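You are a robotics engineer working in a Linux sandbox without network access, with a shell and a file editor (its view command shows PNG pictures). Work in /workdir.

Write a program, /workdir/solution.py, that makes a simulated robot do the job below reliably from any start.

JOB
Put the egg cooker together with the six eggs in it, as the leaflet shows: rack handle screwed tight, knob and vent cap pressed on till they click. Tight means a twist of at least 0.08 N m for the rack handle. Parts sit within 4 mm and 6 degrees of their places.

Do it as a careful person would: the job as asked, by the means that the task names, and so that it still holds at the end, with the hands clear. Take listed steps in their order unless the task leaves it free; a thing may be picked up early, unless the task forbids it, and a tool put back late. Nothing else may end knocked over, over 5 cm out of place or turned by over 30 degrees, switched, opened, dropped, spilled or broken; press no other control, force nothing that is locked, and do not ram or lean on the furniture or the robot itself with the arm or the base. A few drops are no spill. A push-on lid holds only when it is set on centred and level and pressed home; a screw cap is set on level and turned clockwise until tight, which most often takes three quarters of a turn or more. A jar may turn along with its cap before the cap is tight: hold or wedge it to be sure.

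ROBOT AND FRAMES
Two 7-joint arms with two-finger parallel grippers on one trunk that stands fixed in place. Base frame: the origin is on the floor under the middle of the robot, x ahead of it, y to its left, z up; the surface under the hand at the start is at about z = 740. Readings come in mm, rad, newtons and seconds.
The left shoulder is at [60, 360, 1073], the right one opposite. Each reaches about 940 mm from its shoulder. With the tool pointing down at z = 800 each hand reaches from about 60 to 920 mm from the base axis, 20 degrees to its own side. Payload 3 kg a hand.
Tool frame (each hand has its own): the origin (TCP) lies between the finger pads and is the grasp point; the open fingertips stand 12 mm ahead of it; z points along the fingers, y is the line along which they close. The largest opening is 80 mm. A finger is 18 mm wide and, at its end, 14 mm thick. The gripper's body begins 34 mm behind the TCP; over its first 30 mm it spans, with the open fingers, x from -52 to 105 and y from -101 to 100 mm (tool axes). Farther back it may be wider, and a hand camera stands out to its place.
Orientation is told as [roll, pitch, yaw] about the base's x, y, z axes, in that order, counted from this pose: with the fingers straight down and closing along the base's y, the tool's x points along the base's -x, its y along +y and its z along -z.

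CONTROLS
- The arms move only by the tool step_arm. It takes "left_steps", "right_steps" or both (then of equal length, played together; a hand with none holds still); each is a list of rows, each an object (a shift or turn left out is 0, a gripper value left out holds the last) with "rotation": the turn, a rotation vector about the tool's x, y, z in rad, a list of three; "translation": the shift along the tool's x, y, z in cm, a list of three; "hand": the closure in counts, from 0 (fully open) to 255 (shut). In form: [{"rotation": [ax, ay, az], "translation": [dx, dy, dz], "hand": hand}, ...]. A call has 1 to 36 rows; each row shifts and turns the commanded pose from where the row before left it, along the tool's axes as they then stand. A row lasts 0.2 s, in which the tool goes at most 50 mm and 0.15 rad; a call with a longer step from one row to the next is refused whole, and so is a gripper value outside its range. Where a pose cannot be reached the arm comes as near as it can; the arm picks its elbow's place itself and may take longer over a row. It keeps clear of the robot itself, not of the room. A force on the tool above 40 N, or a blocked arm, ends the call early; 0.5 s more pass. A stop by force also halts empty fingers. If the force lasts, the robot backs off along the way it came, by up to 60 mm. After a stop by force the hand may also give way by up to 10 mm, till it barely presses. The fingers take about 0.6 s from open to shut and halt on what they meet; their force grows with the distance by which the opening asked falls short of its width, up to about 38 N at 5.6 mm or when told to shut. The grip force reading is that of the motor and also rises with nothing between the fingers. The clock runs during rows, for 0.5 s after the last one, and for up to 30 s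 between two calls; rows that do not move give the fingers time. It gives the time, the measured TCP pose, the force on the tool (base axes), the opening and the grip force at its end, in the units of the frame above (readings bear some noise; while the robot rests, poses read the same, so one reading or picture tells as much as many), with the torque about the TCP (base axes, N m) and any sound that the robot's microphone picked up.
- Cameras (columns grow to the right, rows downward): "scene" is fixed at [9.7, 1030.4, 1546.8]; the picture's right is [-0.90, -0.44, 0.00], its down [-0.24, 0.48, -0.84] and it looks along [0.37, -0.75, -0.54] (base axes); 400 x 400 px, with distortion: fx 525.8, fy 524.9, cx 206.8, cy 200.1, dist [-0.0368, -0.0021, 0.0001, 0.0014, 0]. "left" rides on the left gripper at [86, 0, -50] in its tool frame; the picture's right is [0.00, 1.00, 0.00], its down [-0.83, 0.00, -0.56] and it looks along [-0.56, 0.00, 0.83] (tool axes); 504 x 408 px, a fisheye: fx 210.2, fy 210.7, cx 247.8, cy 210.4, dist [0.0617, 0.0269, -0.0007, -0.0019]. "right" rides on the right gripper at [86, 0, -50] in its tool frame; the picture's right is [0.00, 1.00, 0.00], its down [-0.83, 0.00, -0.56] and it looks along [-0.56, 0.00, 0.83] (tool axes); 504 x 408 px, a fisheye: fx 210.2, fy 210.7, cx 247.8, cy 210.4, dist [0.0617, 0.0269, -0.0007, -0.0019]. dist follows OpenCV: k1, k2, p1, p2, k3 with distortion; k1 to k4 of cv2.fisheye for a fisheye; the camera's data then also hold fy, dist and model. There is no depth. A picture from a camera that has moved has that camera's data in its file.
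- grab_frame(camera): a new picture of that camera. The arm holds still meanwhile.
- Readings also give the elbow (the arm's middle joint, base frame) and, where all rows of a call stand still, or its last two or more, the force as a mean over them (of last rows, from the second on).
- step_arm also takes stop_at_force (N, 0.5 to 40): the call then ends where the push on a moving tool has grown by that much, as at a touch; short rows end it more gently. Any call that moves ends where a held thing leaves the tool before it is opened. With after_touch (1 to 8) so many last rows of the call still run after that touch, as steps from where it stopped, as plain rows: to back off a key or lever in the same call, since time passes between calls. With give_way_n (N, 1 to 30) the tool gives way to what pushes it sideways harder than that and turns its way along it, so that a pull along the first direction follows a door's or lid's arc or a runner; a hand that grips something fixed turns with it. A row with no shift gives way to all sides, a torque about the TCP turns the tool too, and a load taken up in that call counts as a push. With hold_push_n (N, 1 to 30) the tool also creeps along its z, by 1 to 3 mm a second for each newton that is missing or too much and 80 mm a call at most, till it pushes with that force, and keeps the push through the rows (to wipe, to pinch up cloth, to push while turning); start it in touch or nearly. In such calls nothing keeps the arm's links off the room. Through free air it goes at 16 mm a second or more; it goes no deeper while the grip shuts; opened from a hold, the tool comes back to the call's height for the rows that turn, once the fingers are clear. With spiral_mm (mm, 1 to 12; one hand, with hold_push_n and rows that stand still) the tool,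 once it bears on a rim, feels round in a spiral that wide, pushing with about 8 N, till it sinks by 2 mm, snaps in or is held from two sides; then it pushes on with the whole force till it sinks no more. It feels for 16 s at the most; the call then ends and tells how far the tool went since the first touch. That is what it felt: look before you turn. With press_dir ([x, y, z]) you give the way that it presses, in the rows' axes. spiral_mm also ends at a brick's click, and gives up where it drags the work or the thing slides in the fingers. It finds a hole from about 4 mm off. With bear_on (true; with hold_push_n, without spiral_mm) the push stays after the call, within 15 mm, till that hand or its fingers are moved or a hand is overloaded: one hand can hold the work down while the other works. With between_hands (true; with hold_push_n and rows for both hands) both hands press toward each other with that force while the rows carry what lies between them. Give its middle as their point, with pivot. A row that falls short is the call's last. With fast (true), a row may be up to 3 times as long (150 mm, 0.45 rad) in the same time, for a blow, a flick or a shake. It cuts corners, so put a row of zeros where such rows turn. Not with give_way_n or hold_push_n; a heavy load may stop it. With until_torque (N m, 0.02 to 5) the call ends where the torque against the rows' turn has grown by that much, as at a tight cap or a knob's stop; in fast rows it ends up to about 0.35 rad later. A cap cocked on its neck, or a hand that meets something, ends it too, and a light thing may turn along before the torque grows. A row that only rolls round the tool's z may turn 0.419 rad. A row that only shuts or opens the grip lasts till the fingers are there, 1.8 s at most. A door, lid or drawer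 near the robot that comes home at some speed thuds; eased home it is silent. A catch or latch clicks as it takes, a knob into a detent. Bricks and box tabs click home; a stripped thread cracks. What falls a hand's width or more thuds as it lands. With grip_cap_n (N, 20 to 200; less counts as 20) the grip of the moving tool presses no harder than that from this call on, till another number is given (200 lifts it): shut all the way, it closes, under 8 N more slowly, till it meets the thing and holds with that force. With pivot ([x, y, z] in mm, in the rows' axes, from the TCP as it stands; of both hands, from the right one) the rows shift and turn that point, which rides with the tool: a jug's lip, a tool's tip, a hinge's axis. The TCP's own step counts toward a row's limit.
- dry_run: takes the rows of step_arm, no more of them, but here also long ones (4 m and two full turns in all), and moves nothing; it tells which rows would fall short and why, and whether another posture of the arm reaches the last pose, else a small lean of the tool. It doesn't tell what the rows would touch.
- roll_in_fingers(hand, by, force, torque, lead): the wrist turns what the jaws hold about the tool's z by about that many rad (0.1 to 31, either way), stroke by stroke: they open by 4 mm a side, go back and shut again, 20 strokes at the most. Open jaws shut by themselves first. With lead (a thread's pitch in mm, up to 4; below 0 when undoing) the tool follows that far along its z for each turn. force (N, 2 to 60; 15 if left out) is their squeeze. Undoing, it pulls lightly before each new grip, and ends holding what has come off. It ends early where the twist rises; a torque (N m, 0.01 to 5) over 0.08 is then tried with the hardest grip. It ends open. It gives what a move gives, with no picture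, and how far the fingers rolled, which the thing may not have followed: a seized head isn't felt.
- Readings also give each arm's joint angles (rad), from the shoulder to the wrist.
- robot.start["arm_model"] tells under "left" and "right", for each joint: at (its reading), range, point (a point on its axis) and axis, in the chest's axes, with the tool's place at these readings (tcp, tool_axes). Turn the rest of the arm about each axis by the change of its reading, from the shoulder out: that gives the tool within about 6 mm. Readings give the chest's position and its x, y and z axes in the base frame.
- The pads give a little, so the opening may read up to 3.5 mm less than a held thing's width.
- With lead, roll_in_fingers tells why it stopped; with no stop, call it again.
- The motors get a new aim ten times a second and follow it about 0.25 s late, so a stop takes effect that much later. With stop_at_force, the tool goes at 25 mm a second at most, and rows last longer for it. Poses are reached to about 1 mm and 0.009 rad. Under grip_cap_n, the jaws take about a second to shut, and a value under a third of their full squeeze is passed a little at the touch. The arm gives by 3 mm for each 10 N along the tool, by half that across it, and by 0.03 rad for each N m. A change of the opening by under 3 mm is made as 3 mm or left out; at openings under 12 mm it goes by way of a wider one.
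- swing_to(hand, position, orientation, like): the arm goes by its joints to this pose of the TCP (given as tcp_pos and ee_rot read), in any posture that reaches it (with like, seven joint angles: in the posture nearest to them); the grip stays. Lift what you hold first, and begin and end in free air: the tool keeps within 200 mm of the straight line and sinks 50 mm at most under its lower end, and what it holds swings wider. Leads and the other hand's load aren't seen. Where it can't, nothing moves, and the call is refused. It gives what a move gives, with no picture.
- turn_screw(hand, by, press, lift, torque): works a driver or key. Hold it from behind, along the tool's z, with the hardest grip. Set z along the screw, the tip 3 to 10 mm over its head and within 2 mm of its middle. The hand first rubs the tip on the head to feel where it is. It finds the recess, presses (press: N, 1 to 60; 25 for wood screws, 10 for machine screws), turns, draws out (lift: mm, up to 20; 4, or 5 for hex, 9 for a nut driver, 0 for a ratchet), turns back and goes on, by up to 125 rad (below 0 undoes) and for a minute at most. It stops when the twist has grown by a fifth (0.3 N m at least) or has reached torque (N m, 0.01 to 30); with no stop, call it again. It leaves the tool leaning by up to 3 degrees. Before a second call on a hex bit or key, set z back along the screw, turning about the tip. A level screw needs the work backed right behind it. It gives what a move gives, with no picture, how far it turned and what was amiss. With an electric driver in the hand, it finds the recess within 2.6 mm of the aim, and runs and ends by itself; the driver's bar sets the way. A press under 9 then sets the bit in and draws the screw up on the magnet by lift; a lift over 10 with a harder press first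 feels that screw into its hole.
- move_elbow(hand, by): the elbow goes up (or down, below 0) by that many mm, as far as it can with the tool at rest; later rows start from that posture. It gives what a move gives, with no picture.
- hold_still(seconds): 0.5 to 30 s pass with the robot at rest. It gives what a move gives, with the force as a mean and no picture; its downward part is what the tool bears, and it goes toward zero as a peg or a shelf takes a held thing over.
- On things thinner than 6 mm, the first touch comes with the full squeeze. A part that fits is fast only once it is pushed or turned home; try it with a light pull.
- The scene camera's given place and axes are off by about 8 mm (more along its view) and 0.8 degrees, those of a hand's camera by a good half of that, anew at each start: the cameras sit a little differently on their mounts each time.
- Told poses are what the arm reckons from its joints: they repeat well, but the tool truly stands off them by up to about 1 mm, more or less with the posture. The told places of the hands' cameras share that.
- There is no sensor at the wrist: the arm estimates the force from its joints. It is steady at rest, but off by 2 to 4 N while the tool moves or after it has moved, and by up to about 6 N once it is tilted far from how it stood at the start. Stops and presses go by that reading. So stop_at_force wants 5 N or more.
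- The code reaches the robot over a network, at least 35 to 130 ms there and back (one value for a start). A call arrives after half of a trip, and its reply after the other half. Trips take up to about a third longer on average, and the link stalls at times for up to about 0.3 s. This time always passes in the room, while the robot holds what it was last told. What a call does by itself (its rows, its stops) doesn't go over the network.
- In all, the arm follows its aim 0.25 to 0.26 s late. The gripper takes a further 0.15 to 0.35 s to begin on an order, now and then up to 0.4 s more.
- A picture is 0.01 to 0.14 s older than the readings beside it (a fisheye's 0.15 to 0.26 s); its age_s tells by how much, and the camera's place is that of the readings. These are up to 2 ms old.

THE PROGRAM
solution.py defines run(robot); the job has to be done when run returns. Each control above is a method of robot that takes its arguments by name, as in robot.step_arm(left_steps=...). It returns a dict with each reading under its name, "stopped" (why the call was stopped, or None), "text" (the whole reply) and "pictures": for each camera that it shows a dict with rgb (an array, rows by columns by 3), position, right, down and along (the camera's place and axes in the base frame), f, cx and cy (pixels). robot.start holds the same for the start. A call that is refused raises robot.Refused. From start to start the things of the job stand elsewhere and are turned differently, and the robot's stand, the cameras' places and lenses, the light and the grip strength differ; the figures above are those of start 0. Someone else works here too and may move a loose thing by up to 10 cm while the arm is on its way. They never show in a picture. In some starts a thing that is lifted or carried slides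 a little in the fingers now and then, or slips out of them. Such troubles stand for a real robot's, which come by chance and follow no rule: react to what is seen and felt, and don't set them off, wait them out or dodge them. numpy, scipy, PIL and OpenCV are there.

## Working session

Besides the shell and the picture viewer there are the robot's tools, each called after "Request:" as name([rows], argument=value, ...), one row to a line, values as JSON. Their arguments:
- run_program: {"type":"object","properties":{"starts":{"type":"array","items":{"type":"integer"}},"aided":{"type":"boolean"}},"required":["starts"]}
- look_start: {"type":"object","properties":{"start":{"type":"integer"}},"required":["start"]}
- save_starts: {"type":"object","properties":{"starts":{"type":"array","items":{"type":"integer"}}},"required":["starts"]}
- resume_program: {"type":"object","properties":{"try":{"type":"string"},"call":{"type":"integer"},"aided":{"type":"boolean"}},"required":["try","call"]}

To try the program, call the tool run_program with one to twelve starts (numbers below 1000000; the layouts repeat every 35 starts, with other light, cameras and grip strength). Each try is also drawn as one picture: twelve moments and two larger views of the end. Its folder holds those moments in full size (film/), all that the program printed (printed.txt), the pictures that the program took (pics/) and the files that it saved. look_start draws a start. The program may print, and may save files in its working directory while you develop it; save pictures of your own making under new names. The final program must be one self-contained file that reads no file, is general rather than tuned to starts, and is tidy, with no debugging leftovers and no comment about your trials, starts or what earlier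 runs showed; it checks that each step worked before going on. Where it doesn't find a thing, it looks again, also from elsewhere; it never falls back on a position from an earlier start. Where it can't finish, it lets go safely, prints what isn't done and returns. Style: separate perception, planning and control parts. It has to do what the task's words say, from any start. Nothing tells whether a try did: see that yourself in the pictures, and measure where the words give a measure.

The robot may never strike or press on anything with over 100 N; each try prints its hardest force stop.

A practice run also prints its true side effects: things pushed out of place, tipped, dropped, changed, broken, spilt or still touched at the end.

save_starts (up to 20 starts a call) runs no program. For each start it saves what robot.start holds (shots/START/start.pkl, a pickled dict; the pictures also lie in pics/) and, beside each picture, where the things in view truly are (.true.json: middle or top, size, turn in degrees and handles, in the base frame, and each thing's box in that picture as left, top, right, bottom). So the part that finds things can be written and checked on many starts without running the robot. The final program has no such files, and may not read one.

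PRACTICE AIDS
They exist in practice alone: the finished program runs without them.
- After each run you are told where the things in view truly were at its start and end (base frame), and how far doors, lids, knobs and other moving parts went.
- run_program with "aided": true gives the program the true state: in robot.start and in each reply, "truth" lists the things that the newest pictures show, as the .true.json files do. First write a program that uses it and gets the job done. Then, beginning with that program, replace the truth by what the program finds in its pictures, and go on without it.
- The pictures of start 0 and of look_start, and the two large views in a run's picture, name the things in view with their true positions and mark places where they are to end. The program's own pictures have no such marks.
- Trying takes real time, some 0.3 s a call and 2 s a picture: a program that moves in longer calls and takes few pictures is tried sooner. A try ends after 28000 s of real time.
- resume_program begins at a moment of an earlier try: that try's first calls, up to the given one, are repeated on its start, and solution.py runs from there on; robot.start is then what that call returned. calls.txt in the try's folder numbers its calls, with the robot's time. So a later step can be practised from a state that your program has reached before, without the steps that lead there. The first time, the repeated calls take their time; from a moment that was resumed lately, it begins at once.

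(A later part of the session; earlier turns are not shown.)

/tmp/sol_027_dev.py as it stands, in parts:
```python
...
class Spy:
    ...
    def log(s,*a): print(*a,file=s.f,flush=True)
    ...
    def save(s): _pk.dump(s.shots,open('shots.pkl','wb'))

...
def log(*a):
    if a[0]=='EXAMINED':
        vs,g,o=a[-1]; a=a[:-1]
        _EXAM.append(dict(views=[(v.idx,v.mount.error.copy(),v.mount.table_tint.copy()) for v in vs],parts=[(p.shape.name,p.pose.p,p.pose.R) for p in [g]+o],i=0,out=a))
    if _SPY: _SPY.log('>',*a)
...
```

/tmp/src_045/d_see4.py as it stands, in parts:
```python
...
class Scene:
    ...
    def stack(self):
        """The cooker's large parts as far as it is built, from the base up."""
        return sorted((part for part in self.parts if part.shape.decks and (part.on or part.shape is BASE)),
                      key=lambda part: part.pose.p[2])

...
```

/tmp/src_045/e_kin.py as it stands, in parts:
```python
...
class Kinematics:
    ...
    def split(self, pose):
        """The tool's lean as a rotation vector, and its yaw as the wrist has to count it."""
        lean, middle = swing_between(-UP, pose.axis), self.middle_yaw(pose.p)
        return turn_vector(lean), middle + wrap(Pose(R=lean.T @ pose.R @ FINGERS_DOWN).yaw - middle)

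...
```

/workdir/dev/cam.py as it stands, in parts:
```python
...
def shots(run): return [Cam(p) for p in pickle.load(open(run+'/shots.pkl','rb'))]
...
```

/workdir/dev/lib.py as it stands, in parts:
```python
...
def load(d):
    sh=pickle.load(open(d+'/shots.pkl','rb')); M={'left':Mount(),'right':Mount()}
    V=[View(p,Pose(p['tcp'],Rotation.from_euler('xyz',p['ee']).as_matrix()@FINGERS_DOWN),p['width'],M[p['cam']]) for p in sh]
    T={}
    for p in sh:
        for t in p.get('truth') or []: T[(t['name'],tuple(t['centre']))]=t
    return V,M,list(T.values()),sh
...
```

```bash
cd /workdir && cat src/h_job.py
```

```text
# =============================================================================
# The job
# =============================================================================

# Where the left hand's camera surveys the table from: x, y, height, yaw and pitch in degrees.
SURVEY = [(360, 340, 340, 0, 15), (660, 340, 385, -70, 15), (630, 120, 385, -10, 8),
          (520, 230, 385, -150, 10), (360, 70, 340, 40, 15)]
TIGHT = 0.15  # N m, for the rack handle
MOST_LEAN = math.radians(4.2)  # of an egg in its hole


class Load:
    """A part between the fingers."""

    def __init__(self, part, pick, hand, opening):
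        self.part, self.grip, self.opening, self.origin = part, pick.grip, opening, part.pose
        self.in_hand = hand.inverse() @ part.pose
        self.in_hand.p[1] -= self.in_hand.to_world(UP * self.grip.heights[0])[1]


class Job:
    def __init__(self, robot):
        self.arms = [Arm(robot, "left"), Arm(robot, "right")]
        self.scene = Scene()
        self.seats = leaflet_steps()
        self.strategy = Strategy(self.scene, self.seats)
        self.load = None
        self.doubts = []
        self.straightened = []
        self.survey_shifts = itertools.cycle((0, 40, 20))

    def misgive(self, place, message, lost=None):
        """A picture that belies what is known is a trouble, unless a look after the same doubt has borne that out."""
        if not any(said == message and np.linalg.norm(place - where) < 6 for said, where in self.doubts):
            self.doubts.append((message, place))
            if lost:
                self.forget(lost)
            raise Trouble(message)

    def forget(self, part):
        """Takes it that the part has to be found anew."""
        self.scene.parts.remove(part)
        for seat in self.seats:
            if seat.part is part:
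                seat.part, seat.done = None, False

    # -- getting about

    def travel(self, pose, opening=None):
        """Takes the working hand, with what it holds, over everything to the pose."""
        arm, load = self.arm, self.load
        hand = np.concatenate([hand_skin(arm.opening), hand_skin(opening or arm.opening), WRIST_SKIN])
        terrain = Terrain(self.scene.others(load and load.part))
        if load:
            skin, headroom = load.in_hand.to_world(load.part.shape.skin), 7 if load.part.shape is EGG else 12
            route = LowRoute(arm.kinematics, arm.pose, pose, hand, skin, terrain, self.scene.table, headroom)
            arm.hop(route.poses(), pose, 30)
        else:
            arm.hop(high_route(arm.kinematics, arm.pose, pose, hand, terrain), pose, 48, opening)

    def come_down(self, pose, opening):
        """Takes the empty hand to the pose; it feels its way once it is low enough to meet a part that was moved."""
        depth = max(0, TABLE + TIER.height - pose.to_world(BODY_SKIN)[:, 2].min())
        self.travel(pose.raised(depth), opening)
        if depth and not self.arm.feel_to(pose, 5, 10):
            raise Knock(f"something is in the way of the {self.arm.side} hand")

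    def use(self, arm):
        """Makes the arm the working one; the other gets out of the way."""
        for other in sorted(self.arms, key=lambda other: other is arm):
            self.arm = other
            if other.twisted or other is not arm and other.miss(other.rest) > 20:
                self.travel(other.rest)
                if other.twisted:
                    other.swing_to_rest()

    # -- finding things

    def overview(self):
        """Pictures of the whole table, from both hands; each time from places a little apart from the last."""
        views, shift = [], next(self.survey_shifts)
        for arm in self.arms:
            self.use(arm)
            sign = arm.kinematics.sign
            for x, y, height, yaw, pitch in SURVEY:
                place = (x - shift, sign * (y + shift), TABLE + height)
                self.travel(camera_at(place, math.radians(sign * yaw), math.radians(pitch)), 80)
                views.append(arm.look())
        return views

    def look_at(self, place, plan, preferred=None):
        """Pictures of a place from the poses that a plan gives for an arm, taken by the handier arm."""
        def merit(arm):
            effort = abs(np.linalg.norm((place - arm.kinematics.shoulder)[:2]) - 450)
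            return 1000 * len(poses[arm]) + 500 * (arm is preferred) + 100 * (arm is self.arm) - effort

        poses, views = {arm: plan(arm.kinematics) for arm in self.arms}, []
        self.use(max(self.arms, key=merit))
        for pose in poses[self.arm]:
            self.travel(pose, 80)
            views.append(self.arm.look())
        return views

    def look_closer(self, place, height=270, arm=None):
        terrain = Terrain(self.scene.parts)
        return self.look_at(place, lambda kinematics: lookouts(kinematics, terrain, place, height), arm)

    def examine(self, guess):
        """Looks at a part from all round; gives the best supported way in which it may lie, as (support, part)."""
        others = self.scene.others(guess)
        terrain = Terrain(others)
        unseen = [max(shape.height, 0 if shape.decks else 2 * shape.radius) for shape in self.scene.missing()]
        lowest = TABLE + Terrain.CLUTTER_HEIGHT + max(unseen, default=0) + 5
        views = self.look_at(guess.middle, lambda kinematics: close_ups(kinematics, terrain, guess, lowest))
        score, part = identify(views, guess, others)
        log('EXAMINED', guess.shape.name, round(score, 2), guess.middle.round(), part.middle.round(1), round(np.degrees(part.pose.tilt)), (views, guess, others))  #DEV
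        return score, part

    def survey(self):
        """Finds all parts, and learns the cameras' mounts and where the table is free; gives the pictures."""
        scene, views = self.scene, []
        for _ in range(2):
            views += self.overview()
            scene.calibrate(views)
            if scene.parts:
                scene.add_leaflet(views)
                hints = scene.complete(views, SURE)
                views += [view for hint in hints for view in self.look_closer(hint)]
                if hints:
                    scene.complete(views, LIKELY)
            if not scene.missing():
                break
        if not scene.of(BASE):
            raise Trouble("the cooker's base is nowhere to be seen")
        scene.refine(views)
        self.chart(views)
        self.seats[0].part, self.seats[0].done = scene.of(BASE)[0], True
        return views

    def chart(self, views):
        """Maps the table top and the low things on it."""
        scene = self.scene
        cells = np.dstack(np.mgrid[:Terrain.SIZE[0]:2, :Terrain.SIZE[1]:2]) * Terrain.CELL + Terrain.CORNER
        scene.table, scene.clutter = (np.kron(mask, np.ones((2, 2), bool))
                                      for mask in map_table(views, scene.parts, cells))
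        scene.felt = np.zeros_like(scene.clutter)

    def eggs_out_of_tray(self):
        return [egg for egg in self.scene.of(EGG) if self.scene.clutter.ravel()[Terrain.cell_of(egg.skin)].mean() < 0.8]

    def check_egg(self, egg, survey):
        """Finds out whether an egg stands or lies, and which way; the survey's pictures hardly show that."""
        survey += self.look_closer(egg.middle)
        score, found = self.examine(egg)
        if score > EGG.plain and max(egg.pose.tilt, found.pose.tilt) > 0.5:
            egg.pose = found.pose
            self.chart(survey)

    def adopt(self, part):
        """Notes a part that has been found again; it may have come to sit in its seat."""
        part.strayed = True
        self.scene.parts.append(part)
        for seat in self.seats:
            if seat.shape is part.shape and not seat.part and seat.on.part and not seat.fastens:
                if seat.holds(part) and part.pose.tilt < min(MOST_LEAN, 2.5 / part.shape.radius):
                    seat.part, seat.done, part.on = part, True, seat.on.part

    def find_missing(self, views, place, doubtful):
        """Examines the places where the pictures suggest missing parts; finds that aren't plain go to doubtful."""
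        scene = self.scene
        for shape in scene.missing():
            if scene.lacks_large() and not shape.decks:
                return
            for guess in scene.guesses(views, shape, place)[:scene.lacks(shape) + 2]:
                examined = [part for _, part in doubtful if part.shape is shape]
                if scene.lacks(shape) and not guess.overlaps(scene.parts + examined):
                    score, part = self.examine(guess)
                    if score > shape.plain:
                        self.adopt(part)
                    else:
                        doubtful.append((score, part))

    def look_again(self, place, everywhere):
        """Brings the scene up to date round a place, and farther off if something is missing then."""
        self.arm.move(self.arm.pose.raised(max(0, TABLE + 280 - self.arm.pose.p[2])))
        if self.arm.shortfalls:
            self.arm.swing_to_rest()
        doubtful = []
        for look in (lambda: self.look_closer(place), self.overview):
            views = look()
            self.scene.review(views)
            self.find_missing(views, place, doubtful)
            if not self.scene.missing() and not everywhere:
                break
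        for score, part in best_finds(doubtful, self.scene.parts):
            if self.scene.lacks(part.shape) and score > 0.7 * part.shape.plain:
                self.adopt(part)

    def look_over_cooker(self, height, arm=None):
        top = self.scene.stack()[-1]
        views = self.look_closer(top.middle, top.middle[2] - TABLE + height, arm)
        self.scene.follow_cooker(views)
        return views

    def sits_right(self, views, seat):
        """Measures a part in its seat; tells whether it sits right, or None if it is hidden."""
        self.scene.move(seat.part, seat.shape.alike_near(seat.goal, seat.part.pose))
        seen = self.scene.locate(views, seat.part, doubt(2, 0.05), 6)
        toppled = seen and seat.shape is EGG and self.scene.lies_otherwise(views, seat.part)
        return seen and seat.holds(seat.part, 0 if seat.shape.decks else 2.5) and not toppled

    def inspect(self, seats, arm=None):
        """Looks at the parts in these seats; any that two looks don't find sitting right has to be set in anew."""
        for height in (210, 170):
            views = self.look_over_cooker(height, arm)
            seats = [seat for seat in seats if self.sits_right(views, seat) is False]
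            if not seats:
                return
        for seat in seats:
            self.forget(seat.part)
        raise Trouble(f"the {seats[0].shape.name} doesn't sit right")

    def inspect_loose(self, arm=None):
        """Inspects all that only lies in its seat, and that nothing covers yet."""
        top = self.scene.stack()[-1]
        self.inspect([seat for seat in self.seats if seat.part and not seat.fastens and not seat.shape.decks
                      and seat.part.on in (top, self.seats[0].part)], arm)

    # -- taking

    def reach_for(self, part, pick):
        """Brings the open fingers round the part, with a last look just before they get there."""
        arm = self.arm
        rise = part.skin[:, 2].max() - pick.hand.to_world(hand_skin(pick.grip.wide))[:, 2].min()
        self.come_down(pick.hand.raised(rise + 10), pick.grip.wide)
        if not self.scene.locate([arm.look()], part, sliding(part.shape, 3, 0.3)):
            self.misgive(part.middle, f"the {part.shape.name} isn't where it was", lost=part)
        hand = part.shape.alike_near(part.pose, pick.part_pose) @ pick.grasp
        if np.linalg.norm(hand.p - pick.hand.p) > max(pick.clearance, 4) or hand.angle_to(pick.hand) > 0.3:
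            raise Shift(f"the {part.shape.name} has shifted")
        arm.move(hand.raised(rise + 6), 10)
        if not arm.feel_to(hand, 5, 8):
            self.scene.felt |= Terrain.low_cells(arm.pose.to_world(hand_skin(arm.opening)))
            self.scene.clutter |= self.scene.felt
            arm.move(arm.pose.raised(30))
            raise Knock(f"the hand didn't get round the {part.shape.name}")

    def take(self, part, pick):
        arm, grip = self.arm, pick.grip
        self.reach_for(part, pick)
        arm.set_opening(0, grip_cap_n=grip.force)
        if abs(arm.opening - grip.width + 1) > 3.5:
            self.open_and_rise(max(grip.wide, arm.opening + 8))
            raise Trouble(f"the fingers missed the {part.shape.name}")
        self.load, part.strayed = Load(part, pick, arm.pose, arm.opening), False
        self.lift()
        if part.shape.height > 25 and self.has_slid():
            self.misgive(self.load.origin.p, f"the {part.shape.name} has slid in the fingers")

    def has_slid(self):
        """Looks whether the held part has stayed behind the fingers; a tall one may do so and still be held."""
        view, part = self.arm.look(), self.load.part
        part.pose = view.hand @ self.load.in_hand
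        expected = part.middle
        log('  LIFTED')  #DEV
        return not self.scene.locate_held(view, part) or np.linalg.norm(part.middle - expected) > 7

    def past_handle(self, hand):
        """The sideways shift with which a held egg gets past the head of the rack handle."""
        for handle in self.scene.of(HANDLE):
            away = (hand.p - handle.middle) * (1, 1, 0)
            if self.load.part.shape is EGG and handle.on and np.linalg.norm(away) < 80:
                return 10 * unit(away)
        return np.zeros(3)

    def lift(self):
        pose = self.arm.pose
        self.check_hold(self.arm.move(pose.raised(15).shifted(self.past_handle(pose)), 5))

    def check_hold(self, in_doubt=False):
        """Makes sure that the part is still between the fingers; they shut again if it may have slid."""
        arm, load = self.arm, self.load
        if not arm.emptied and (in_doubt or arm.opening < load.opening - 3):
            arm.set_opening(0)
            load.opening = arm.opening
        if arm.emptied or arm.opening < 0.6 * load.grip.width:
            self.load = None
            self.forget(load.part)
            self.open_and_rise(load.grip.width)  # the part may lie right under the fingertips
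            raise Trouble(f"the {load.part.shape.name} slipped out of the fingers")

    def draw_out(self, move):
        """Draws a part that the fingers can't get round along the table; it has to be found anew then."""
        arm = self.arm
        self.come_down(move.pick.hand.raised(10), 0)
        arm.touch_down(move.pick.hand)
        arm.move(arm.pose.raised(-1.5))
        arm.move(arm.pose.shifted(move.place.hand.p - move.pick.hand.p), 3, stop_at_force=12)
        arm.move(arm.pose.raised(30))
        self.forget(move.part)
        raise DeadEnd(f"the {move.part.shape.name} can't be taken where it lies")

    # -- setting down

    def carry(self, pose):
        """Takes the held part to the hand's pose, and sees how it lies in the fingers then; gives the picture."""
        arm, load = self.arm, self.load
        if np.linalg.norm((pose.p - arm.pose.p)[:2]) < 12 and pose.angle_to(arm.pose) < 0.35:
            self.check_hold(arm.move(pose, 10))
        else:
            self.travel(pose)
            self.check_hold()
        view = arm.look()
        load.part.pose = view.hand @ load.in_hand
        self.scene.locate_held(view, load.part)
        load.in_hand = view.hand.inverse() @ load.part.pose
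        return view

    def locate_carrier(self, view, seat, reach):
        """Measures the part that a seat is on, starting from its proper height, so that errors don't add up."""
        part = seat.on.part
        self.scene.move(part, part.pose.raised(seat.on.level - part.pose.p[2]))
        return self.scene.locate([view], part, sliding(part.shape, 1.5, 0.5), reach)

    def aim(self, place, seat=None):
        """Holds the part just over the place, looks, and tells the hand's pose that sets it down there."""
        arm, load, part = self.arm, self.load, self.load.part
        entry = seat.entry if seat else 0
        for _ in range(2):
            view = self.carry(place.hand.raised(entry + 18).shifted(self.past_handle(place.hand)))
            if seat and self.locate_carrier(view, seat, 0 if part.shape.decks else 5) is False:
                self.misgive(seat.goal.p, f"the {seat.on.shape.name} isn't where it was")
            log('  AIM', view.idx, part.shape.name, part.middle.round(2), seat and seat.on.part.middle.round(2))  #DEV
            goal = seat.target if seat else place.part_pose
            planned = part.shape.alike_near(goal, place.part_pose) @ place.grasp
            hand = part.shape.alike_near(goal, part.pose) @ load.in_hand.inverse()
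            if np.linalg.norm(hand.p - planned.p) < max(4, place.clearance - 2) and hand.angle_to(planned) < 0.1:
                break
            planner = Planner(part, self.scene.others(part), self.scene.clutter)
            _, place = planner.best(arm.kinematics, planner.places(load.in_hand.inverse(), load.grip, goal), hand)
            log('  replanned', place and place.clearance)  #DEV
            if place is None:
                raise Trouble(f"the {part.shape.name} can't be set down as it lies in the fingers")
            hand = place.hand
        self.check_hold(arm.move(hand.raised(entry + 6), 10))
        return hand

    def open_and_rise(self, opening):
        self.arm.set_opening(min(opening, 80))
        self.arm.move(self.arm.pose.raised(20), 5)
        self.arm.move(self.arm.pose.raised(25))

    def let_go(self):
        """Opens the fingers, rises and gives a picture from there."""
        load, self.load = self.load, None
        load.part.pose = self.arm.pose @ load.in_hand
        self.open_and_rise(load.grip.loose)
        return self.arm.look()

    def set_aside(self, place):
        """Sets the held part down out of the cooker."""
        part = self.load.part
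        height = self.arm.touch_down(self.aim(place))
        self.check_hold()
        if height > 5 and self.load.origin:
            self.lift()
            raise Knock(f"something lies where the {part.shape.name} was to be set down", place.part_pose.p)
        view = self.let_go()
        part.pose = part.shape.settled(part.pose, min(part.floor, Part(part.shape, place.part_pose).floor))
        if part.shape is EGG or self.scene.locate([view], part, sliding(part.shape, 3, 0.3)) is False:
            score, found = self.examine(part)
            if score < 0.8 * part.shape.plain:
                self.forget(part)
                raise Trouble(f"the {part.shape.name} didn't stay where it was set down")
            part.pose = found.pose

    def thread(self, seat, place):
        """Brings the held handle onto its stud; it isn't lifted again, as it may have caught in the thread."""
        arm = self.arm
        hand = self.aim(place, seat)
        first = arm.touch_down(hand)
        for spiral in (4, 7):
            if arm.height_over(hand) > max(first - 3.5, seat.entry / 2):
                arm.press(8, spiral)
        log('  threaded', round(first, 1), (arm.pose.p - hand.p).round(1))  #DEV
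        self.check_hold()
        return False

    def insert(self, seat, place):
        """Brings the held part into its seat; tells whether it clicked."""
        arm = self.arm
        for attempt in range(3):
            hand = self.aim(place, seat)
            height, clicked = arm.touch_down(hand), False
            log('  touch', round(height, 1))  #DEV
            if seat.press or attempt and height > seat.entry / 2:
                on_rim = height > 3.5  # a part that is in already would drag its carrier round with a spiral
                clicked = arm.press(seat.press or 8, spiral=3 + attempt if on_rim else None)
                log('  pressed', clicked, (arm.pose.p - hand.p).round(1))  #DEV
            self.check_hold()
            if clicked or arm.height_over(hand) < seat.entry / 2:
                return clicked or seat.press > 0 and arm.press(30)
            self.lift()
        raise Trouble(f"the {seat.shape.name} doesn't go into its seat")

    def fill(self, seat, place):
        part = self.load.part
        clicked = (self.thread if seat.shape is HANDLE else self.insert)(seat, place)
        view = self.let_go()
        seen = self.scene.locate([view], part, doubt(1.5, 0.04), 0)
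        log('SEATED', seat.shape.name, seen, seat.goal.to_local(part.middle).round(1) - part.shape.middle, round(np.degrees((seat.goal.inverse() @ part.pose).tilt), 1), 'q3', self.arm.joints[2])  #DEV
        seat.part, part.on = part, seat.on.part
        if seat.shape is EGG and seen and self.leans(seat, view):
            seat.part = part.on = None
            return
        if not clicked and not (seen and seat.holds(part)):
            self.inspect([seat], self.arm)
        seat.done = clicked or not seat.fastens

    def leans(self, seat, view):
        """Measures an egg in its hole from two sides; tells whether it leans so that it is best set in anew."""
        arm, egg, rack = self.arm, seat.part, seat.on.part
        terrain = Terrain(self.scene.parts)
        sides = (view.hand.turned(about_z(angle), egg.middle) for angle in (-1.5, 1.5))
        sides = (pose.raised(max(0, terrain.lack(pose.to_world(hand_skin(80)), 9))) for pose in sides)
        sides = [pose for pose in sides if arm.kinematics.reach(pose) is not None]
        views = [view]
        if sides:
            self.travel(max(sides, key=lambda pose: np.linalg.norm(pose.to_world(CAMERA) - rack.middle)), 80)
            views.append(arm.look())
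        lean = np.zeros(3)
        for view in views:
            self.locate_carrier(view, seat, 0)
            lean += self.scene.lean_across(view, egg, seat.goal)
        log('LEAN', round(np.degrees(np.linalg.norm(lean)), 1))  #DEV
        if np.linalg.norm(lean) < MOST_LEAN or self.straightened.count(egg) >= 3:
            return False
        self.straightened.append(egg)
        egg.pose = seat.goal.turned(turn(lean), seat.goal.to_world(EGG.middle - UP * EGG_ROCKS))
        planner = Planner(egg, self.scene.others(egg), None)
        return planner.transfer(dict.fromkeys(self.arms, 0), seat.goal) is not None

    # -- making fast

    def over_axis(self, part, height):
        """The hand's pose with the fingers straight down on the part's axis, and the wrist in mid range."""
        return Pose(part.pose.to_world(UP * height), hand_turn(self.arm.kinematics.middle_yaw(part.pose.p)))

    def push_home(self, seat):
        """Presses a part that hasn't clicked yet from above, with shut fingers."""
        arm, part = self.arm, seat.part
        hand = self.over_axis(part, part.shape.height + 12)
        arm.set_opening(1)
        self.travel(hand.raised(10))
        arm.touch_down(hand)
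        clicked = arm.press(30)
        sunk = arm.height_over(self.over_axis(Part(seat.shape, seat.goal), part.shape.height + 12)) < 1.5
        arm.move(arm.pose.raised(30))
        if not clicked and not sunk:
            raise Trouble(f"the {part.shape.name} doesn't click home")

    def screw(self, seat):
        """Turns the handle till it is tight; one that binds at once is eased and turned on anew."""
        arm, part = self.arm, seat.part
        self.scene.move(part, Pose([*part.pose.p[:2], seat.goal.p[2] + 3]))
        self.reach_for(part, Stop(self.over_axis(part, 37), part.pose, GRIPS[HANDLE], 6))
        rolled, tight = arm.roll(50, TIGHT)
        log('  roll', rolled, tight, arm.pose.p, arm.reply.get('heard'))  #DEV
        if tight and rolled < 8:
            arm.roll(-rolled - 2, 2 * TIGHT)
            rolled, tight = arm.roll(50, TIGHT)
        self.open_and_rise(GRIPS[HANDLE].wide)
        if not tight:
            self.forget(part)
            raise Trouble("the rack handle doesn't get tight")
        views = [arm.look()]
        self.scene.follow_cooker(views)
        if not self.sits_right(views, seat):
            self.misgive(seat.goal.p, "the rack handle doesn't look screwed home")

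    def finish(self, seat):
        """Makes a part that has been set in fast or, if it only lies in its seat, makes sure that it sits right."""
        if seat.shape is HANDLE:
            self.screw(seat)
        elif seat.press:
            self.push_home(seat)
        else:
            self.inspect([seat])
        seat.done = True

    # -- the order of work

    def step(self):
        """Does the next thing that is to be done."""
        for seat in self.seats:
            if seat.part and not seat.done:
                self.finish(seat)
                return
        move = self.strategy.next_move({arm: (arm is self.arm) - 5.0 * arm.shortfalls for arm in self.arms})
        if move is None:
            place = self.seats[0].part.middle
            for part in self.scene.loose():
                if part.strayed:
                    self.forget(part)
                    place = part.middle
            raise DeadEnd(f"there is no way to go on with the {self.undone()[0]}", place)
        log('plan', move.part.shape.name, 'seat' if move.seat else 'SHIFT', move.arm.side, round(move.merit, 1), [(s.clearance, s.hand.p.round(), round(np.degrees(np.arccos(np.clip(-s.hand.axis[2],-1,1)))), round(np.degrees(move.arm.kinematics.split(s.hand)[1]))) for s in (move.pick, move.place)])  #DEV
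        if move.seat and move.seat.shape.decks:
            self.inspect_loose(move.arm)
        self.use(move.arm)
        if move.pick.grip is None:
            self.draw_out(move)
        self.take(move.part, move.pick)
        if move.seat:
            self.fill(move.seat, move.place)
        else:
            self.set_aside(move.place)
        for arm in self.arms:
            arm.shortfalls = 0

    def undone(self):
        return [seat.shape.name for seat in self.seats if not seat.done]

    def put_back(self):
        """Frees the hand: what it still holds goes back to where it came from, or failing that straight down."""
        arm, load = self.arm, self.load
        if not load:
            return
        self.check_hold(in_doubt=True)
        origin, load.origin = load.origin, None
        if origin:
            self.set_aside(Stop(origin @ load.in_hand.inverse(), origin, load.grip, 0))
        else:
            arm.feel_to(arm.pose.raised(TABLE - arm.pose.p[2]), 2, 5)
            self.let_go()
            self.forget(load.part)

    def work(self):
        """Goes through the steps; after a trouble it frees the hand, looks again and goes on."""
        survey = self.survey()
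        unchecked = self.eggs_out_of_tray()
        fewest, setbacks = len(self.seats), []  # the kinds of the troubles since the work last got further
        unsure = self.seats[0].part.middle if self.scene.missing() else None
        while True:
            try:
                if unsure is not None:
                    self.put_back()
                    self.look_again(unsure, everywhere=len(setbacks) % 4 == 0 or setbacks[-1] is Knock)
                    unsure = None
                while unchecked:
                    self.check_egg(unchecked.pop(), survey)
                while self.undone():
                    self.step()
                self.inspect_loose()
                return
            except Trouble as trouble:
                log('TROUBLE', trouble)  #DEV
                if len(self.undone()) < fewest:
                    fewest, setbacks = len(self.undone()), []
                setbacks.append(type(trouble))
                if len(setbacks) > 16 or setbacks.count(DeadEnd) > 5:
                    raise
                if unsure is None and not (isinstance(trouble, Shift) and setbacks.count(Shift) % 2):
                    unsure = self.arm.pose.p if trouble.place is None else trouble.place
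                if not isinstance(trouble, Shift):
                    self.strategy.shifted.clear()

    def withdraw(self):
        """Sets down what is still held and takes both hands out of the way."""
        for action in (self.put_back, self.put_back, lambda: self.use(None)):
            try:
                action()
            except Trouble as trouble:
                print(f"While withdrawing: {trouble}.")


def run(robot):
    job = Job(robot)
    try:
        job.work()
    except Trouble as trouble:
        print(f"Stopped: {trouble}. Not in place: {', '.join(dict.fromkeys(job.undone()))}.")
    finally:
        job.withdraw()
```

```bash
cd /workdir && grep -n "def shifts" -A48 src/f_plan.py; grep -n "def turn_overs" -A25 src/f_plan.py; grep -n "def _spots\|def spots\|def free_spots" -A30 src/f_plan.py; python3 - <<'E'
import re,glob
import numpy as np
n=0;tot=0
for f in sorted(glob.glob('/workdir/runs/0[2-4]*_start*/log.txt')):
    for l in open(f):
        if l.startswith('> plan') and 'SHIFT' in l:
            a=re.findall(r'array\(\[([^\]]*)\]\), (-?\d+), (-?\d+)',l)
            if len(a)==2:
                tot+=1
                p=[np.array([float(x) for x in t[0].split(',')]) for t in a]
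                d=np.linalg.norm(p[0]-p[1])
                if d<25:
                    n+=1; print(f.split('/')[-2], round(d), l[2:150].strip())
print(n,tot)
E
```

```text
263:    def shifts(self, arms, table, away_from=None):
264-        """Moves that take the part to open places of the table, the best first.
265-
266-        It is set down as it will rest there or, if the hand can't do that, as it lies now.  For one that lies on
267-        its side there is a move for each of several headings.
268-        """
269-        part, picks, found = self.part, self.any_picks(arms), False
270-        for pose in (part.shape.settled(part.pose), part.pose.raised(TABLE + 3 - part.floor)):
271-            for poses in self.open_spots(pose, table, away_from) if picks and not found else ():
272-                for group in np.array_split(poses, 4 if math.sin(pose.tilt) > 0.5 else 1):
273-                    for first, arm, pick in picks:
274-                        places = self.stops(itertools.repeat(pick.grasp), group, pick.grip, taking=False)
275-                        second, place = self.best(arm.kinematics, places, pick.hand)
276-                        if place and place.clearance >= 4.5:
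277-                            found = True
278-                            yield Move(part, arm, pick, place, first + second)
279-                            break
280-
281-    def turn_overs(self, arms, table):
282-        """Moves that stand a lying part up on the table, or lay one that is upside down on its side.
283-
284-        Unless a tall part is to stand, it may be let go a little short of that and tips the rest of the way.
285-        """
286-        shape = self.part.shape
287-        tilt = 0 if self.part.pose.tilt < 2.4 else min(shape.all_tilts, key=lambda tilt: abs(tilt - math.pi / 2))
288-        tips = tilt > 0 or shape.height < 2 * shape.radius
289-        for drop, short in itertools.product((0, 8, 18), (0, 0.2, 0.35)) if tips else ((0, 0), (8, 0)):
290-            pose = Pose.flat(*self.part.middle[:2], TABLE + drop) @ shape.resting(tilt + short)
291-            for poses in self.open_spots(pose, table, count=2):
292-                moves = (self.transfer(arms, pose, spare=True) for pose in poses[::3 if tilt + short else 12])
293-                yield from filter(None, moves)
294-
295-    def drags(self, arms, table):
296-        """Moves that draw the part toward the open under the tips of the shut fingers, the best first."""
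297-        part, free = self.part, table & (self.terrain.heights < TABLE)
298-        room, skin, points = Terrain.distances(free) - Terrain.distances(~free), hand_skin(0), part.skin
299-        top = points[points[:, 2] > points[:, 2].max() - 0.5].mean(0)
300-
301-        def openness(way):
302-            return sum(np.percentile(room[Terrain.cell_of(points + share * way)], 5) for share in (0.25, 0.5, 1))
303-
304-        ways = sorted((40 * about_z(yaw)[:, 0] for yaw in np.radians(range(0, 360, 20))), key=openness, reverse=True)
305-        for way in (way for way in ways if openness(way) > openness(0 * way) + 10):
306-            hands = [Pose(top + 12 * UP, hand_turn(yaw)) for yaw in np.radians(range(0, 360, 10))]
307-            swept = np.array([np.concatenate([hand.to_world(skin) + share * way for share in (0, 0.5, 1)])
308-                              for hand in hands])
309-            stops = [Stop(hand, part.pose, None, clearance, 3 * abs(hand.R[:, 1] @ unit(way)))
310-                     for hand, clearance in zip(hands, self.terrain.clearance(swept)) if clearance > 0]
311-            for arm in sorted(arms, key=lambda arm: np.linalg.norm(top - arm.kinematics.shoulder)):
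281:    def turn_overs(self, arms, table):
282-        """Moves that stand a lying part up on the table, or lay one that is upside down on its side.
283-
284-        Unless a tall part is to stand, it may be let go a little short of that and tips the rest of the way.
285-        """
286-        shape = self.part.shape
287-        tilt = 0 if self.part.pose.tilt < 2.4 else min(shape.all_tilts, key=lambda tilt: abs(tilt - math.pi / 2))
288-        tips = tilt > 0 or shape.height < 2 * shape.radius
289-        for drop, short in itertools.product((0, 8, 18), (0, 0.2, 0.35)) if tips else ((0, 0), (8, 0)):
290-            pose = Pose.flat(*self.part.middle[:2], TABLE + drop) @ shape.resting(tilt + short)
291-            for poses in self.open_spots(pose, table, count=2):
292-                moves = (self.transfer(arms, pose, spare=True) for pose in poses[::3 if tilt + short else 12])
293-                yield from filter(None, moves)
294-
295-    def drags(self, arms, table):
296-        """Moves that draw the part toward the open under the tips of the shut fingers, the best first."""
297-        part, free = self.part, table & (self.terrain.heights < TABLE)
298-        room, skin, points = Terrain.distances(free) - Terrain.distances(~free), hand_skin(0), part.skin
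299-        top = points[points[:, 2] > points[:, 2].max() - 0.5].mean(0)
300-
301-        def openness(way):
302-            return sum(np.percentile(room[Terrain.cell_of(points + share * way)], 5) for share in (0.25, 0.5, 1))
303-
304-        ways = sorted((40 * about_z(yaw)[:, 0] for yaw in np.radians(range(0, 360, 20))), key=openness, reverse=True)
305-        for way in (way for way in ways if openness(way) > openness(0 * way) + 10):
306-            hands = [Pose(top + 12 * UP, hand_turn(yaw)) for yaw in np.radians(range(0, 360, 10))]
020_start44 8 plan egg SHIFT left 24.2 [(6.0, array([499., 240., 762.]), 3, -41), (12.0, array([491., 240., 761.]), 13, 19)]
022_start57 1 plan upper tier SHIFT left 27.6 [(18.0, array([686., 195., 846.]), 0, -1), (18.0, array([685., 195., 846.]), 0, -1)]
022_start57 0 plan upper tier SHIFT left 28.6 [(18.0, array([685., 195., 846.]), 0, -1), (18.0, array([685., 195., 846.]), 0, -1)]
022_start57 1 plan upper tier SHIFT left 27.6 [(18.0, array([686., 195., 846.]), 0, -1), (18.0, array([685., 195., 846.]), 0, -1)]
022_start57 0 plan upper tier SHIFT left 28.6 [(18.0, array([685., 195., 846.]), 0, -1), (18.0, array([685., 195., 846.]), 0, -1)]
022_start73 13 plan poaching cup SHIFT right 25.6 [(9.0, array([ 608., -233.,  773.]), 3, 94), (18.0, array([ 617., -243.,  773.]), 1, -26)]
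025_start110 7 plan egg SHIFT left 23.0 [(18.0, array([461., 148., 763.]), 34, -64), (18.0, array([458., 149., 769.]), 50, -140)]
025_start92 1 plan upper tier SHIFT left 27.6 [(18.0, array([685., 194., 846.]), 0, -1), (18.0, array([685., 195., 846.]), 0, -1)]
026_start123 12 plan egg SHIFT right 22.8 [(18.0, array([ 420., -143.,  767.]), 3, -50), (9.0, array([ 429., -149.,  761.]), 53, 129)]
027_start123 3 plan rack handle SHIFT right 22.2 [(18.0, array([ 432., -448.,  755.]), 1, 53), (18.0, array([ 430., -450.,  755.]), 1, 53)]
027_start127 1 plan upper tier SHIFT left 27.5 [(18.0, array([716., 225., 847.]), 0, -1), (18.0, array([715., 225., 846.]), 0, -1)]
029_start127 1 plan upper tier SHIFT left 27.5 [(18.0, array([716., 225., 847.]), 0, -1), (18.0, array([715., 225., 846.]), 0, -1)]
029_start162 2 plan upper tier SHIFT left 27.5 [(18.0, array([716., 226., 847.]), 0, -1), (18.0, array([715., 225., 846.]), 0, -1)]
029_start162 3 plan egg SHIFT left 24.7 [(18.0, array([776., 103., 759.]), 2, -84), (18.0, array([776., 105., 761.]), 7, 6)]
034_start97 13 plan egg SHIFT right 26.2 [(12.0, array([ 432., -192.,  762.]), 6, 55), (12.0, array([ 444., -196.,  761.]), 8, 55)]
039_start162 1 plan upper tier SHIFT left 27.5 [(18.0, array([716., 226., 846.]), 0, -2), (18.0, array([715., 225., 846.]), 0, -2)]
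039_start162 1 plan upper tier SHIFT left 27.8 [(18.0, array([760., 225., 845.]), 0, -2), (18.0, array([760., 225., 846.]), 0, -2)]
040_start162 1 plan upper tier SHIFT left 27.5 [(18.0, array([716., 225., 846.]), 0, -1), (18.0, array([715., 225., 846.]), 0, -1)]
044_start225 22 plan egg SHIFT right 22.3 [(12.0, array([ 464., -296.,  764.]), 5, -65), (18.0, array([ 445., -285.,  764.]), 5, -65)]
044_start232 1 plan upper tier SHIFT left 27.5 [(18.0, array([716., 225., 845.]), 0, -1), (18.0, array([715., 225., 846.]), 0, -1)]
044_start232 1 plan upper tier SHIFT left 27.5 [(18.0, array([715., 224., 845.]), 0, -1), (18.0, array([715., 225., 846.]), 0, -1)]
044_start232 1 plan upper tier SHIFT left 28.5 [(18.0, array([715., 226., 846.]), 0, -1), (18.0, array([715., 225., 846.]), 0, -1)]
22 218
```

```bash
cd /workdir && ls runs/044_start232/pics | head -70 | tr '\n' ' '; cat runs/044_start232/pics/$(ls runs/044_start232/pics | grep json | head -3 | tail -1); ls dev; cat dev/dbg.py | head -80
```

```text
000_left.json 000_left.png 000_right.json 000_right.png 000_scene.json 000_scene.png 003_left.json 003_left.png 006_left.json 006_left.png 008_left.json 008_left.png 011_left.json 011_left.png 014_left.json 014_left.png 017_right.json 017_right.png 020_right.json 020_right.png 022_right.json 022_right.png 025_right.json 025_right.png 028_right.json 028_right.png 031_right.json 031_right.png 033_right.json 033_right.png 037_right.json 037_right.png 043_right.json 043_right.png 046_right.json 046_right.png 053_right.json 053_right.png 057_right.json 057_right.png 064_right.json 064_right.png 066_right.json 066_right.png 073_right.json 073_right.png 077_left.json 077_left.png 083_left.json 083_left.png 085_left.json 085_left.png 092_left.json 092_left.png 098_right.json 098_right.png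 104_right.json 104_right.png 107_right.json 107_right.png 114_right.json 114_right.png 116_right.json 116_right.png 119_right.json 119_right.png 121_right.json 121_right.png 123_right.json 123_right.png {"position": [374.4, 681.8, 1340.7], "right": [-0.9506, -0.3105, 0.0], "down": [-0.1804, 0.5524, -0.8138], "along": [0.2527, -0.7736, -0.5812], "f": 362.7, "cx": 206.8, "cy": 200.1, "fy": 362.1, "dist": [-0.0368, -0.0021, 0.0001, 0.0014, 0], "model": "radial", "age_s": 0.108}bias.py
cal.pkl
cal_old.pkl
cam.py
clut0.pkl
clut1.pkl
clut10.pkl
clut11.pkl
clut12.pkl
clut13.pkl
clut14.pkl
clut15.pkl
clut16.pkl
clut17.pkl
clut18.pkl
clut19.pkl
clut2.pkl
clut20.pkl
clut21.pkl
clut22.pkl
clut23.pkl
clut3.pkl
clut4.pkl
clut5.pkl
clut6.pkl
clut7.pkl
clut8.pkl
clut9.pkl
crop.py
dbg.py
dims.pkl
dims.py
e0.py
e1.py
e2.py
e3.py
e4.py
ed.py
eggs.py
elb.py
ex.py
f1.py
f2.py
f3.py
f4.py
f5.py
f6.py
f7.py
f8.py
final.py
h1.py
h2.py
h3.py
held.py
held2.py
hm.py
inj.py
inj_cfg.py
k1.py
k2.py
l1.py
lg.sh
lib.py
lim.py
m1.py
m2.py
m3.py
m4.py
mk.sh
mkres.py
mont.py
mv.py
n1.py
n10.py
n2.py
n3.py
n4.py
n5.py
n6.py
n7.py
n8.py
n9.py
odd.py
p1.py
p2.py
p3.py
p4.py
p5.py
q1.py
q2.py
q3.py
q4.py
q5.py
q6.py
q7.py
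q8.py
q9.py
r1.py
res.py
seat.py
see.py
sh.py
shapes_dev.py
slide.py
t.py
t10.py
t11.py
t12.py
t13.py
t2.py
t3.py
t4.py
t5.py
t6.py
t7.py
t8.py
t9.py
tab.py
tierfit.py
tr.py
tray.py
x_desc.py
x_drop.py
xlib.py
zone.py

import pickle as _pk, time as _tm
class Spy:
    """Logs each call and keeps each picture."""
    def __init__(s,robot):
        s._r=robot; s.start=robot.start; s.Refused=robot.Refused; s.f=open('log.txt','w'); s.n=0; s.shots=[]; s.last=dict(robot.start); s.tag=''
    def log(s,*a): print(*a,file=s.f,flush=True)
    def __getattr__(s,name):
        def f(**k):
            s.n+=1
            try: r=getattr(s._r,name)(**k)
            except Exception as e:
                s.log('#%d'%s.n,name,'EXC',e); raise
            if name=='grab_frame':
                c=k['camera']; p=dict(r['pictures'][c]); p.update(cam=c,tag=s.tag,call=s.n,truth=r.get('truth'),t=s.last['time_s'])
                if c!='scene': p.update(tcp=s.last[c+'_tcp_pos'],ee=s.last[c+'_ee_rot'],width=s.last[c+'_width'],joints=s.last[c+'_joint angles'])
                s.shots.append(p); s.log('#%d'%s.n,'shot',len(s.shots)-1,c,s.tag)
            elif name=='dry_run': s.log('#%d'%s.n,'dry',r['text'])
            else:
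                s.last=r; h=k.get('hand') or ('left' if 'left_steps' in k else 'right' if 'right_steps' in k else getattr(s,'h','left')); s.h=h
                o={a:b for a,b in k.items() if not a.endswith('_steps') and a!='hand'}
                ex=[(a,b) for a,b in r.items() if a not in ('text','truth','pictures','stopped','time_s','arm_model') and not a.startswith(('left_','right_','chest')) and 'joints allow' not in a and not a.startswith('stopped in')]
                s.log('#%d'%s.n,name[:4],h[0],len(k.get(h+'_steps',[])),o or '','t%.1f'%r['time_s'],r[h+'_tcp_pos'],[round(float(np.degrees(a)),1) for a in r[h+'_ee_rot']],'F',r[h+'_ft_force'],'w',r[h+'_width'],'g',r[h+'_gripper_force'],(r['stopped'] or '').replace('; the commanded pose now lies on the row\'s line, as far along as the tool got','').replace('the force on the tool changed by as much as was asked','touch'),ex or '')
            return r
        return f
    def save(s): _pk.dump(s.shots,open('shots.pkl','wb'))

_SPY=None; _LOCS=[]
_vi=View.__init__
def _vinit(s,*a):
    _vi(s,*a); s.idx=len(_SPY.shots)-1
View.__init__=_vinit
_loc=Scene.locate
def _locate(s,views,part,*a,**k):
    _LOCS.append(dict(views=[(v.idx,v.mount.error.copy(),v.mount.table_tint.copy()) for v in views],parts=[(p.shape.name,p.pose.p,p.pose.R) for p in s.parts],i=s.parts.index(part),a=a,k=k))
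    return _loc(s,views,part,*a,**k)
Scene.locate=_locate
_EXAM=[]
def log(*a):
    if a[0]=='EXAMINED':
        vs,g,o=a[-1]; a=a[:-1]
        _EXAM.append(dict(views=[(v.idx,v.mount.error.copy(),v.mount.table_tint.copy()) for v in vs],parts=[(p.shape.name,p.pose.p,p.pose.R) for p in [g]+o],i=0,out=a))
    if _SPY: _SPY.log('>',*a)
_run=run
def run(robot):
    global _SPY
    np.set_printoptions(precision=2,suppress=True,linewidth=200,legacy='1.25')
    _SPY=Spy(robot)
    try: _run(_SPY)
    except Exception:
        import traceback; _SPY.log(traceback.format_exc()); print(traceback.format_exc()[-300:])
    finally: _SPY.save(); _pk.dump(_LOCS,open('locs.pkl','wb')); _pk.dump(_EXAM,open('exam.pkl','wb'))
```

```bash
cd /workdir && cat > /tmp/b232.py <<'E'
import pickle, numpy as np, cv2
from PIL import Image
S=pickle.load(open('/workdir/runs/044_start232/shots.pkl','rb'))
def proj(p,P):
    d=P-np.array(p['position']); c=np.stack([d@np.array(p[k]) for k in ('right','down','along')],-1)
    r=np.hypot(c[...,0],c[...,1]); th=np.arctan2(r,c[...,2]); k=p['dist']
    td=th*(1+k[0]*th**2+k[1]*th**4+k[2]*th**6+k[3]*th**8)
    return np.stack([p['f']*td*c[...,0]/r+p['cx'],p['fy']*td*c[...,1]/r+p['cy']],-1)
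xs,ys=np.meshgrid(np.arange(800,450,-1.),np.arange(120,-230,-1.),indexing='ij')
P=np.stack([xs,ys,np.full_like(xs,790)],-1)
ims=[]
for i in (7,9,10,11,12,14,19,24,26,27,28,30,31,36,37,38):
    p=S[i]; uv=proj(p,P).astype(np.float32)
    im=cv2.remap(np.asarray(p['rgb']),uv[...,0],uv[...,1],cv2.INTER_LINEAR)
    for x,y,c in ((643.5,-55,(255,0,0)),(684.5,-66,(0,0,255))):
        cv2.drawMarker(im,(int(120-y),int(800-x)),c)
    cv2.putText(im,'%d t%.0f'%(i,p['t']),(5,20),0,0.7,(255,255,0),2); ims.append(im)
Image.fromarray(np.vstack([np.hstack(ims[i:i+4]) for i in range(0,16,4)])).save('/tmp/b232.png')
E
python3 /tmp/b232.py
```

```text
(no output)
```

View /tmp/b232.png

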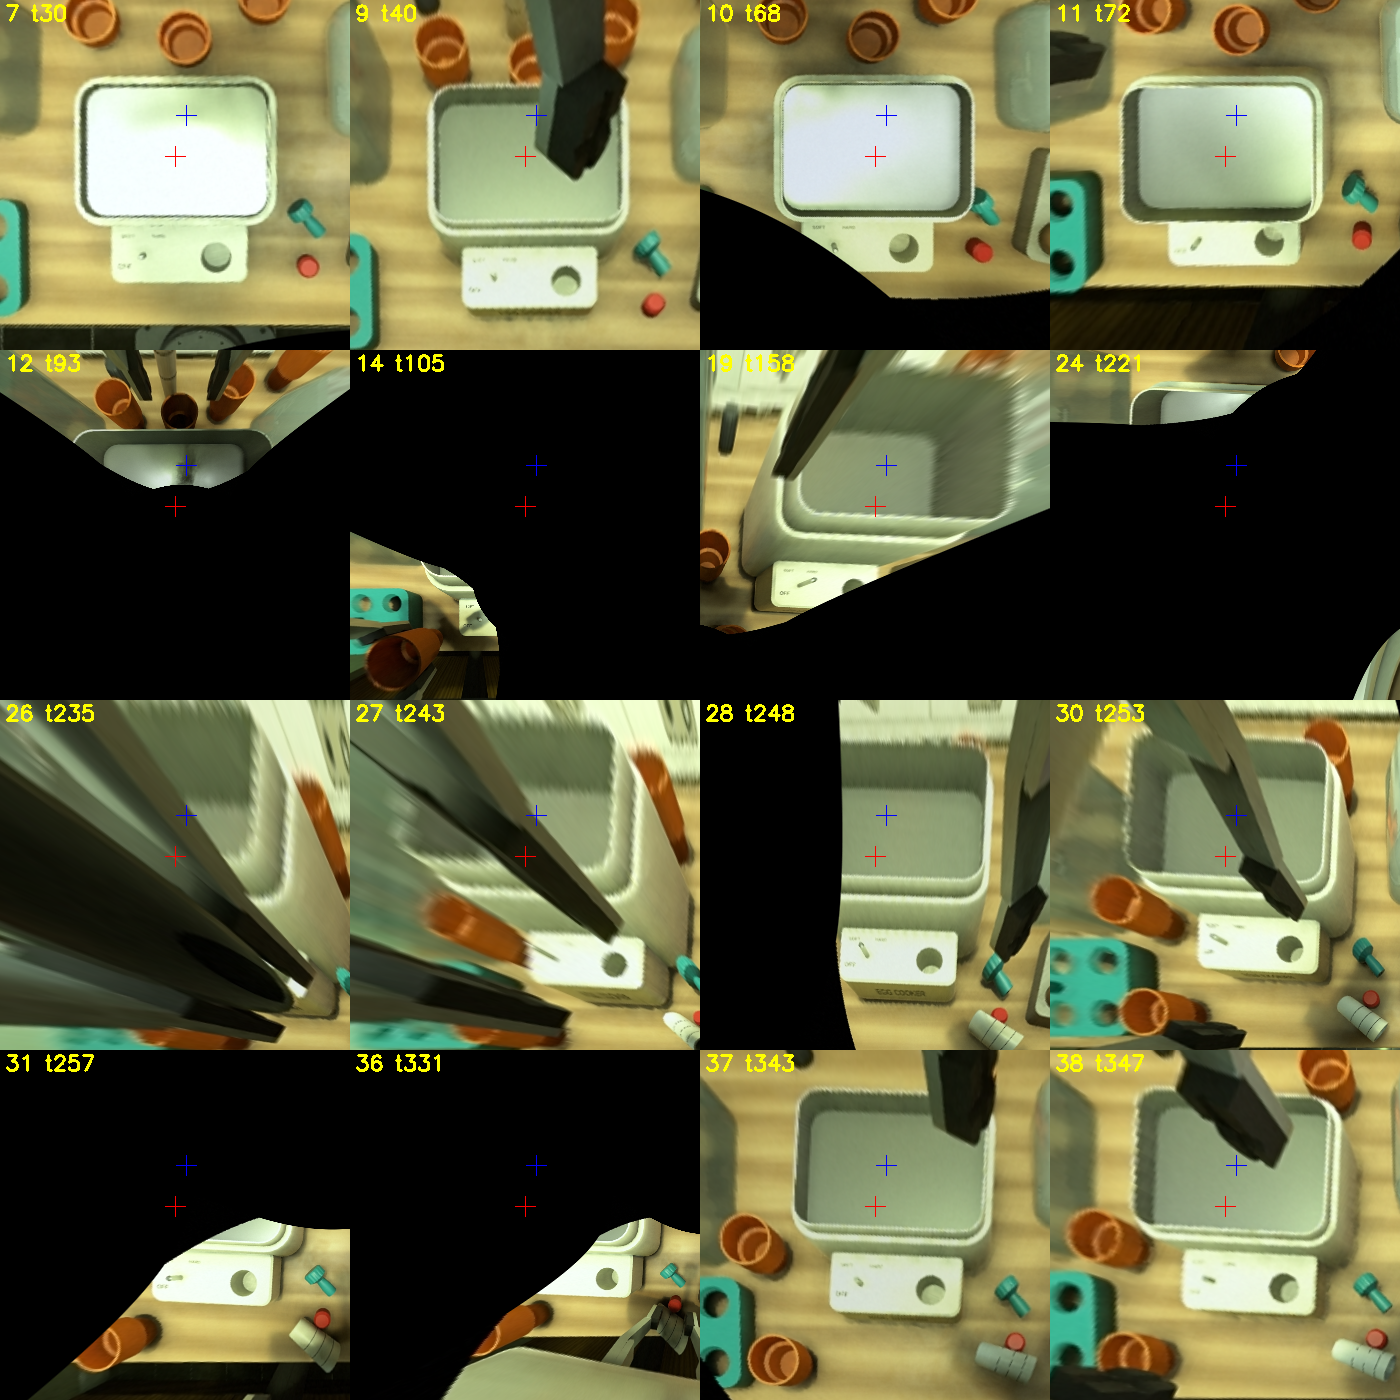

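```bash
cd /workdir && sed -n 1,3p runs/044_start232/calls.txt | cut -c1-400; grep -n "" runs/044_start232/calls.txt | sed -n 48,56p | cut -c1-300; grep -n "def high_route" -A28 src/f_plan.py; grep -n "def open_spots" -A24 src/f_plan.py
```

```text
1 1.9 s step_arm
2 3.9 s step_arm
3 3.9 s grab_frame
48:48 142.1 s step_arm
49:49 143.4 s step_arm
50:50 144.8 s step_arm
51:51 144.8 s grab_frame
52:52 150.1 s step_arm
53:53 150.1 s grab_frame
54:54 151.4 s step_arm
55:55 153.7 s step_arm
56:56 154.8 s step_arm
361:def high_route(kinematics, start, end, skin, terrain):
362-    """Poses above start and above end, between which the hand's skin passes over everything in an arc."""
363-    shares = np.linspace(0, 1, 2 * kinematics.steps_between(start, end, 30, arc=True) + 1)
364-    clouds = [pose.to_world(skin) - UP * pose.p[2] for pose in kinematics.between(start, end, shares, arc=True)]
365-    level = 12 + max(max(terrain.lack(cloud), TABLE + Terrain.CLUTTER_HEIGHT - cloud[:, 2].min()) for cloud in clouds)
366-    return [pose.raised(max(0, level - pose.p[2])) for pose in (start, end)]
367-
368-
369-class LowRoute:
370-    """A way for a hand with a load that leads round things rather than over them, and rises only where it has to,
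371-    so that a part that slips doesn't fall far.  The skins of hand and load are given in the tool's axes."""
372-
373-    FLOOR = TABLE + Terrain.CLUTTER_HEIGHT + 10
374-    CELL = 10.0
375-
376-    def __init__(self, kinematics, start, end, hand, load, terrain, table, headroom):
377-        self.kinematics, self.start, self.end, self.terrain, self.table = kinematics, start, end, terrain, table
378-        self.load, self.skin = load, np.concatenate([hand, load])
379-        self.headroom = headroom  # for a load that slides down in the fingers
380-
381-    def _poses(self, shares):
382-        return self.kinematics.between(self.start, self.end, shares)
383-
384-    def _shares(self, places):
385-        """How much of its turn the hand has made at each place; it turns least near the ends."""
386-        behind, ahead = (np.sum((places - pose.p[:2]) ** 2, -1) + 1e-6 for pose in (self.start, self.end))
387-        return behind / (behind + ahead)
388-
389-    def _levels(self, places, R, skin, margin):
237:    def open_spots(self, pose, table, away_from=None, count=6):
238-        """Open places of the table for the part at a pose on it, the best first: for each, its poses there."""
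239-        part = Part(self.part.shape, pose)
240-        footprint = part.skin[::1 + len(part.shape.skin) // 500] - part.middle
241-        inland, bare, low = (Terrain.distances(free) for free in
242-                             (table, self.terrain.heights < TABLE, self.terrain.heights < TABLE + 25))
243-        spots = np.mgrid[280:780:15, -450:451:15, 0:1].reshape(3, -1).T
244-        effort = (np.linalg.norm((spots - part.middle)[:, :2], axis=1) / (4 if part.shape is EGG else 25)
245-                  + np.maximum(np.linalg.norm(np.abs(spots) - (0, 200, 0), axis=1) - 620, 0) / 2)
246-        turns = [about_z(yaw) for yaw in np.radians(range(0, 360, 30))]
247-        merits = []
248-        for R in turns:
249-            points = spots[:, None] + footprint @ R.T
250-            cells = Terrain.cell_of(points)
251-            merit = np.minimum(low[cells].min(1), 100) - effort
252-            if away_from is not None:
253-                merit += 2 * np.minimum(np.linalg.norm((points - away_from.middle)[..., :2], axis=2).min(1), 130)
254-            merits.append(np.where((inland[cells].min(1) > 15) & (bare[cells].min(1) > 12), merit, -np.inf))
255-        merits, best = np.array(merits), np.max(merits, 0)
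256-        for _ in range(count):
257-            index = np.argmax(best)
258-            if best[index] > -np.inf:
259-                yield [part.pose.turned(R, part.middle).shifted((spots[index] - part.middle) * (1, 1, 0))
260-                       for R, merit in zip(turns, merits[:, index]) if merit > best[index] - 15]
261-            best[np.linalg.norm(spots - spots[index], axis=1) < 70] = -np.inf
```

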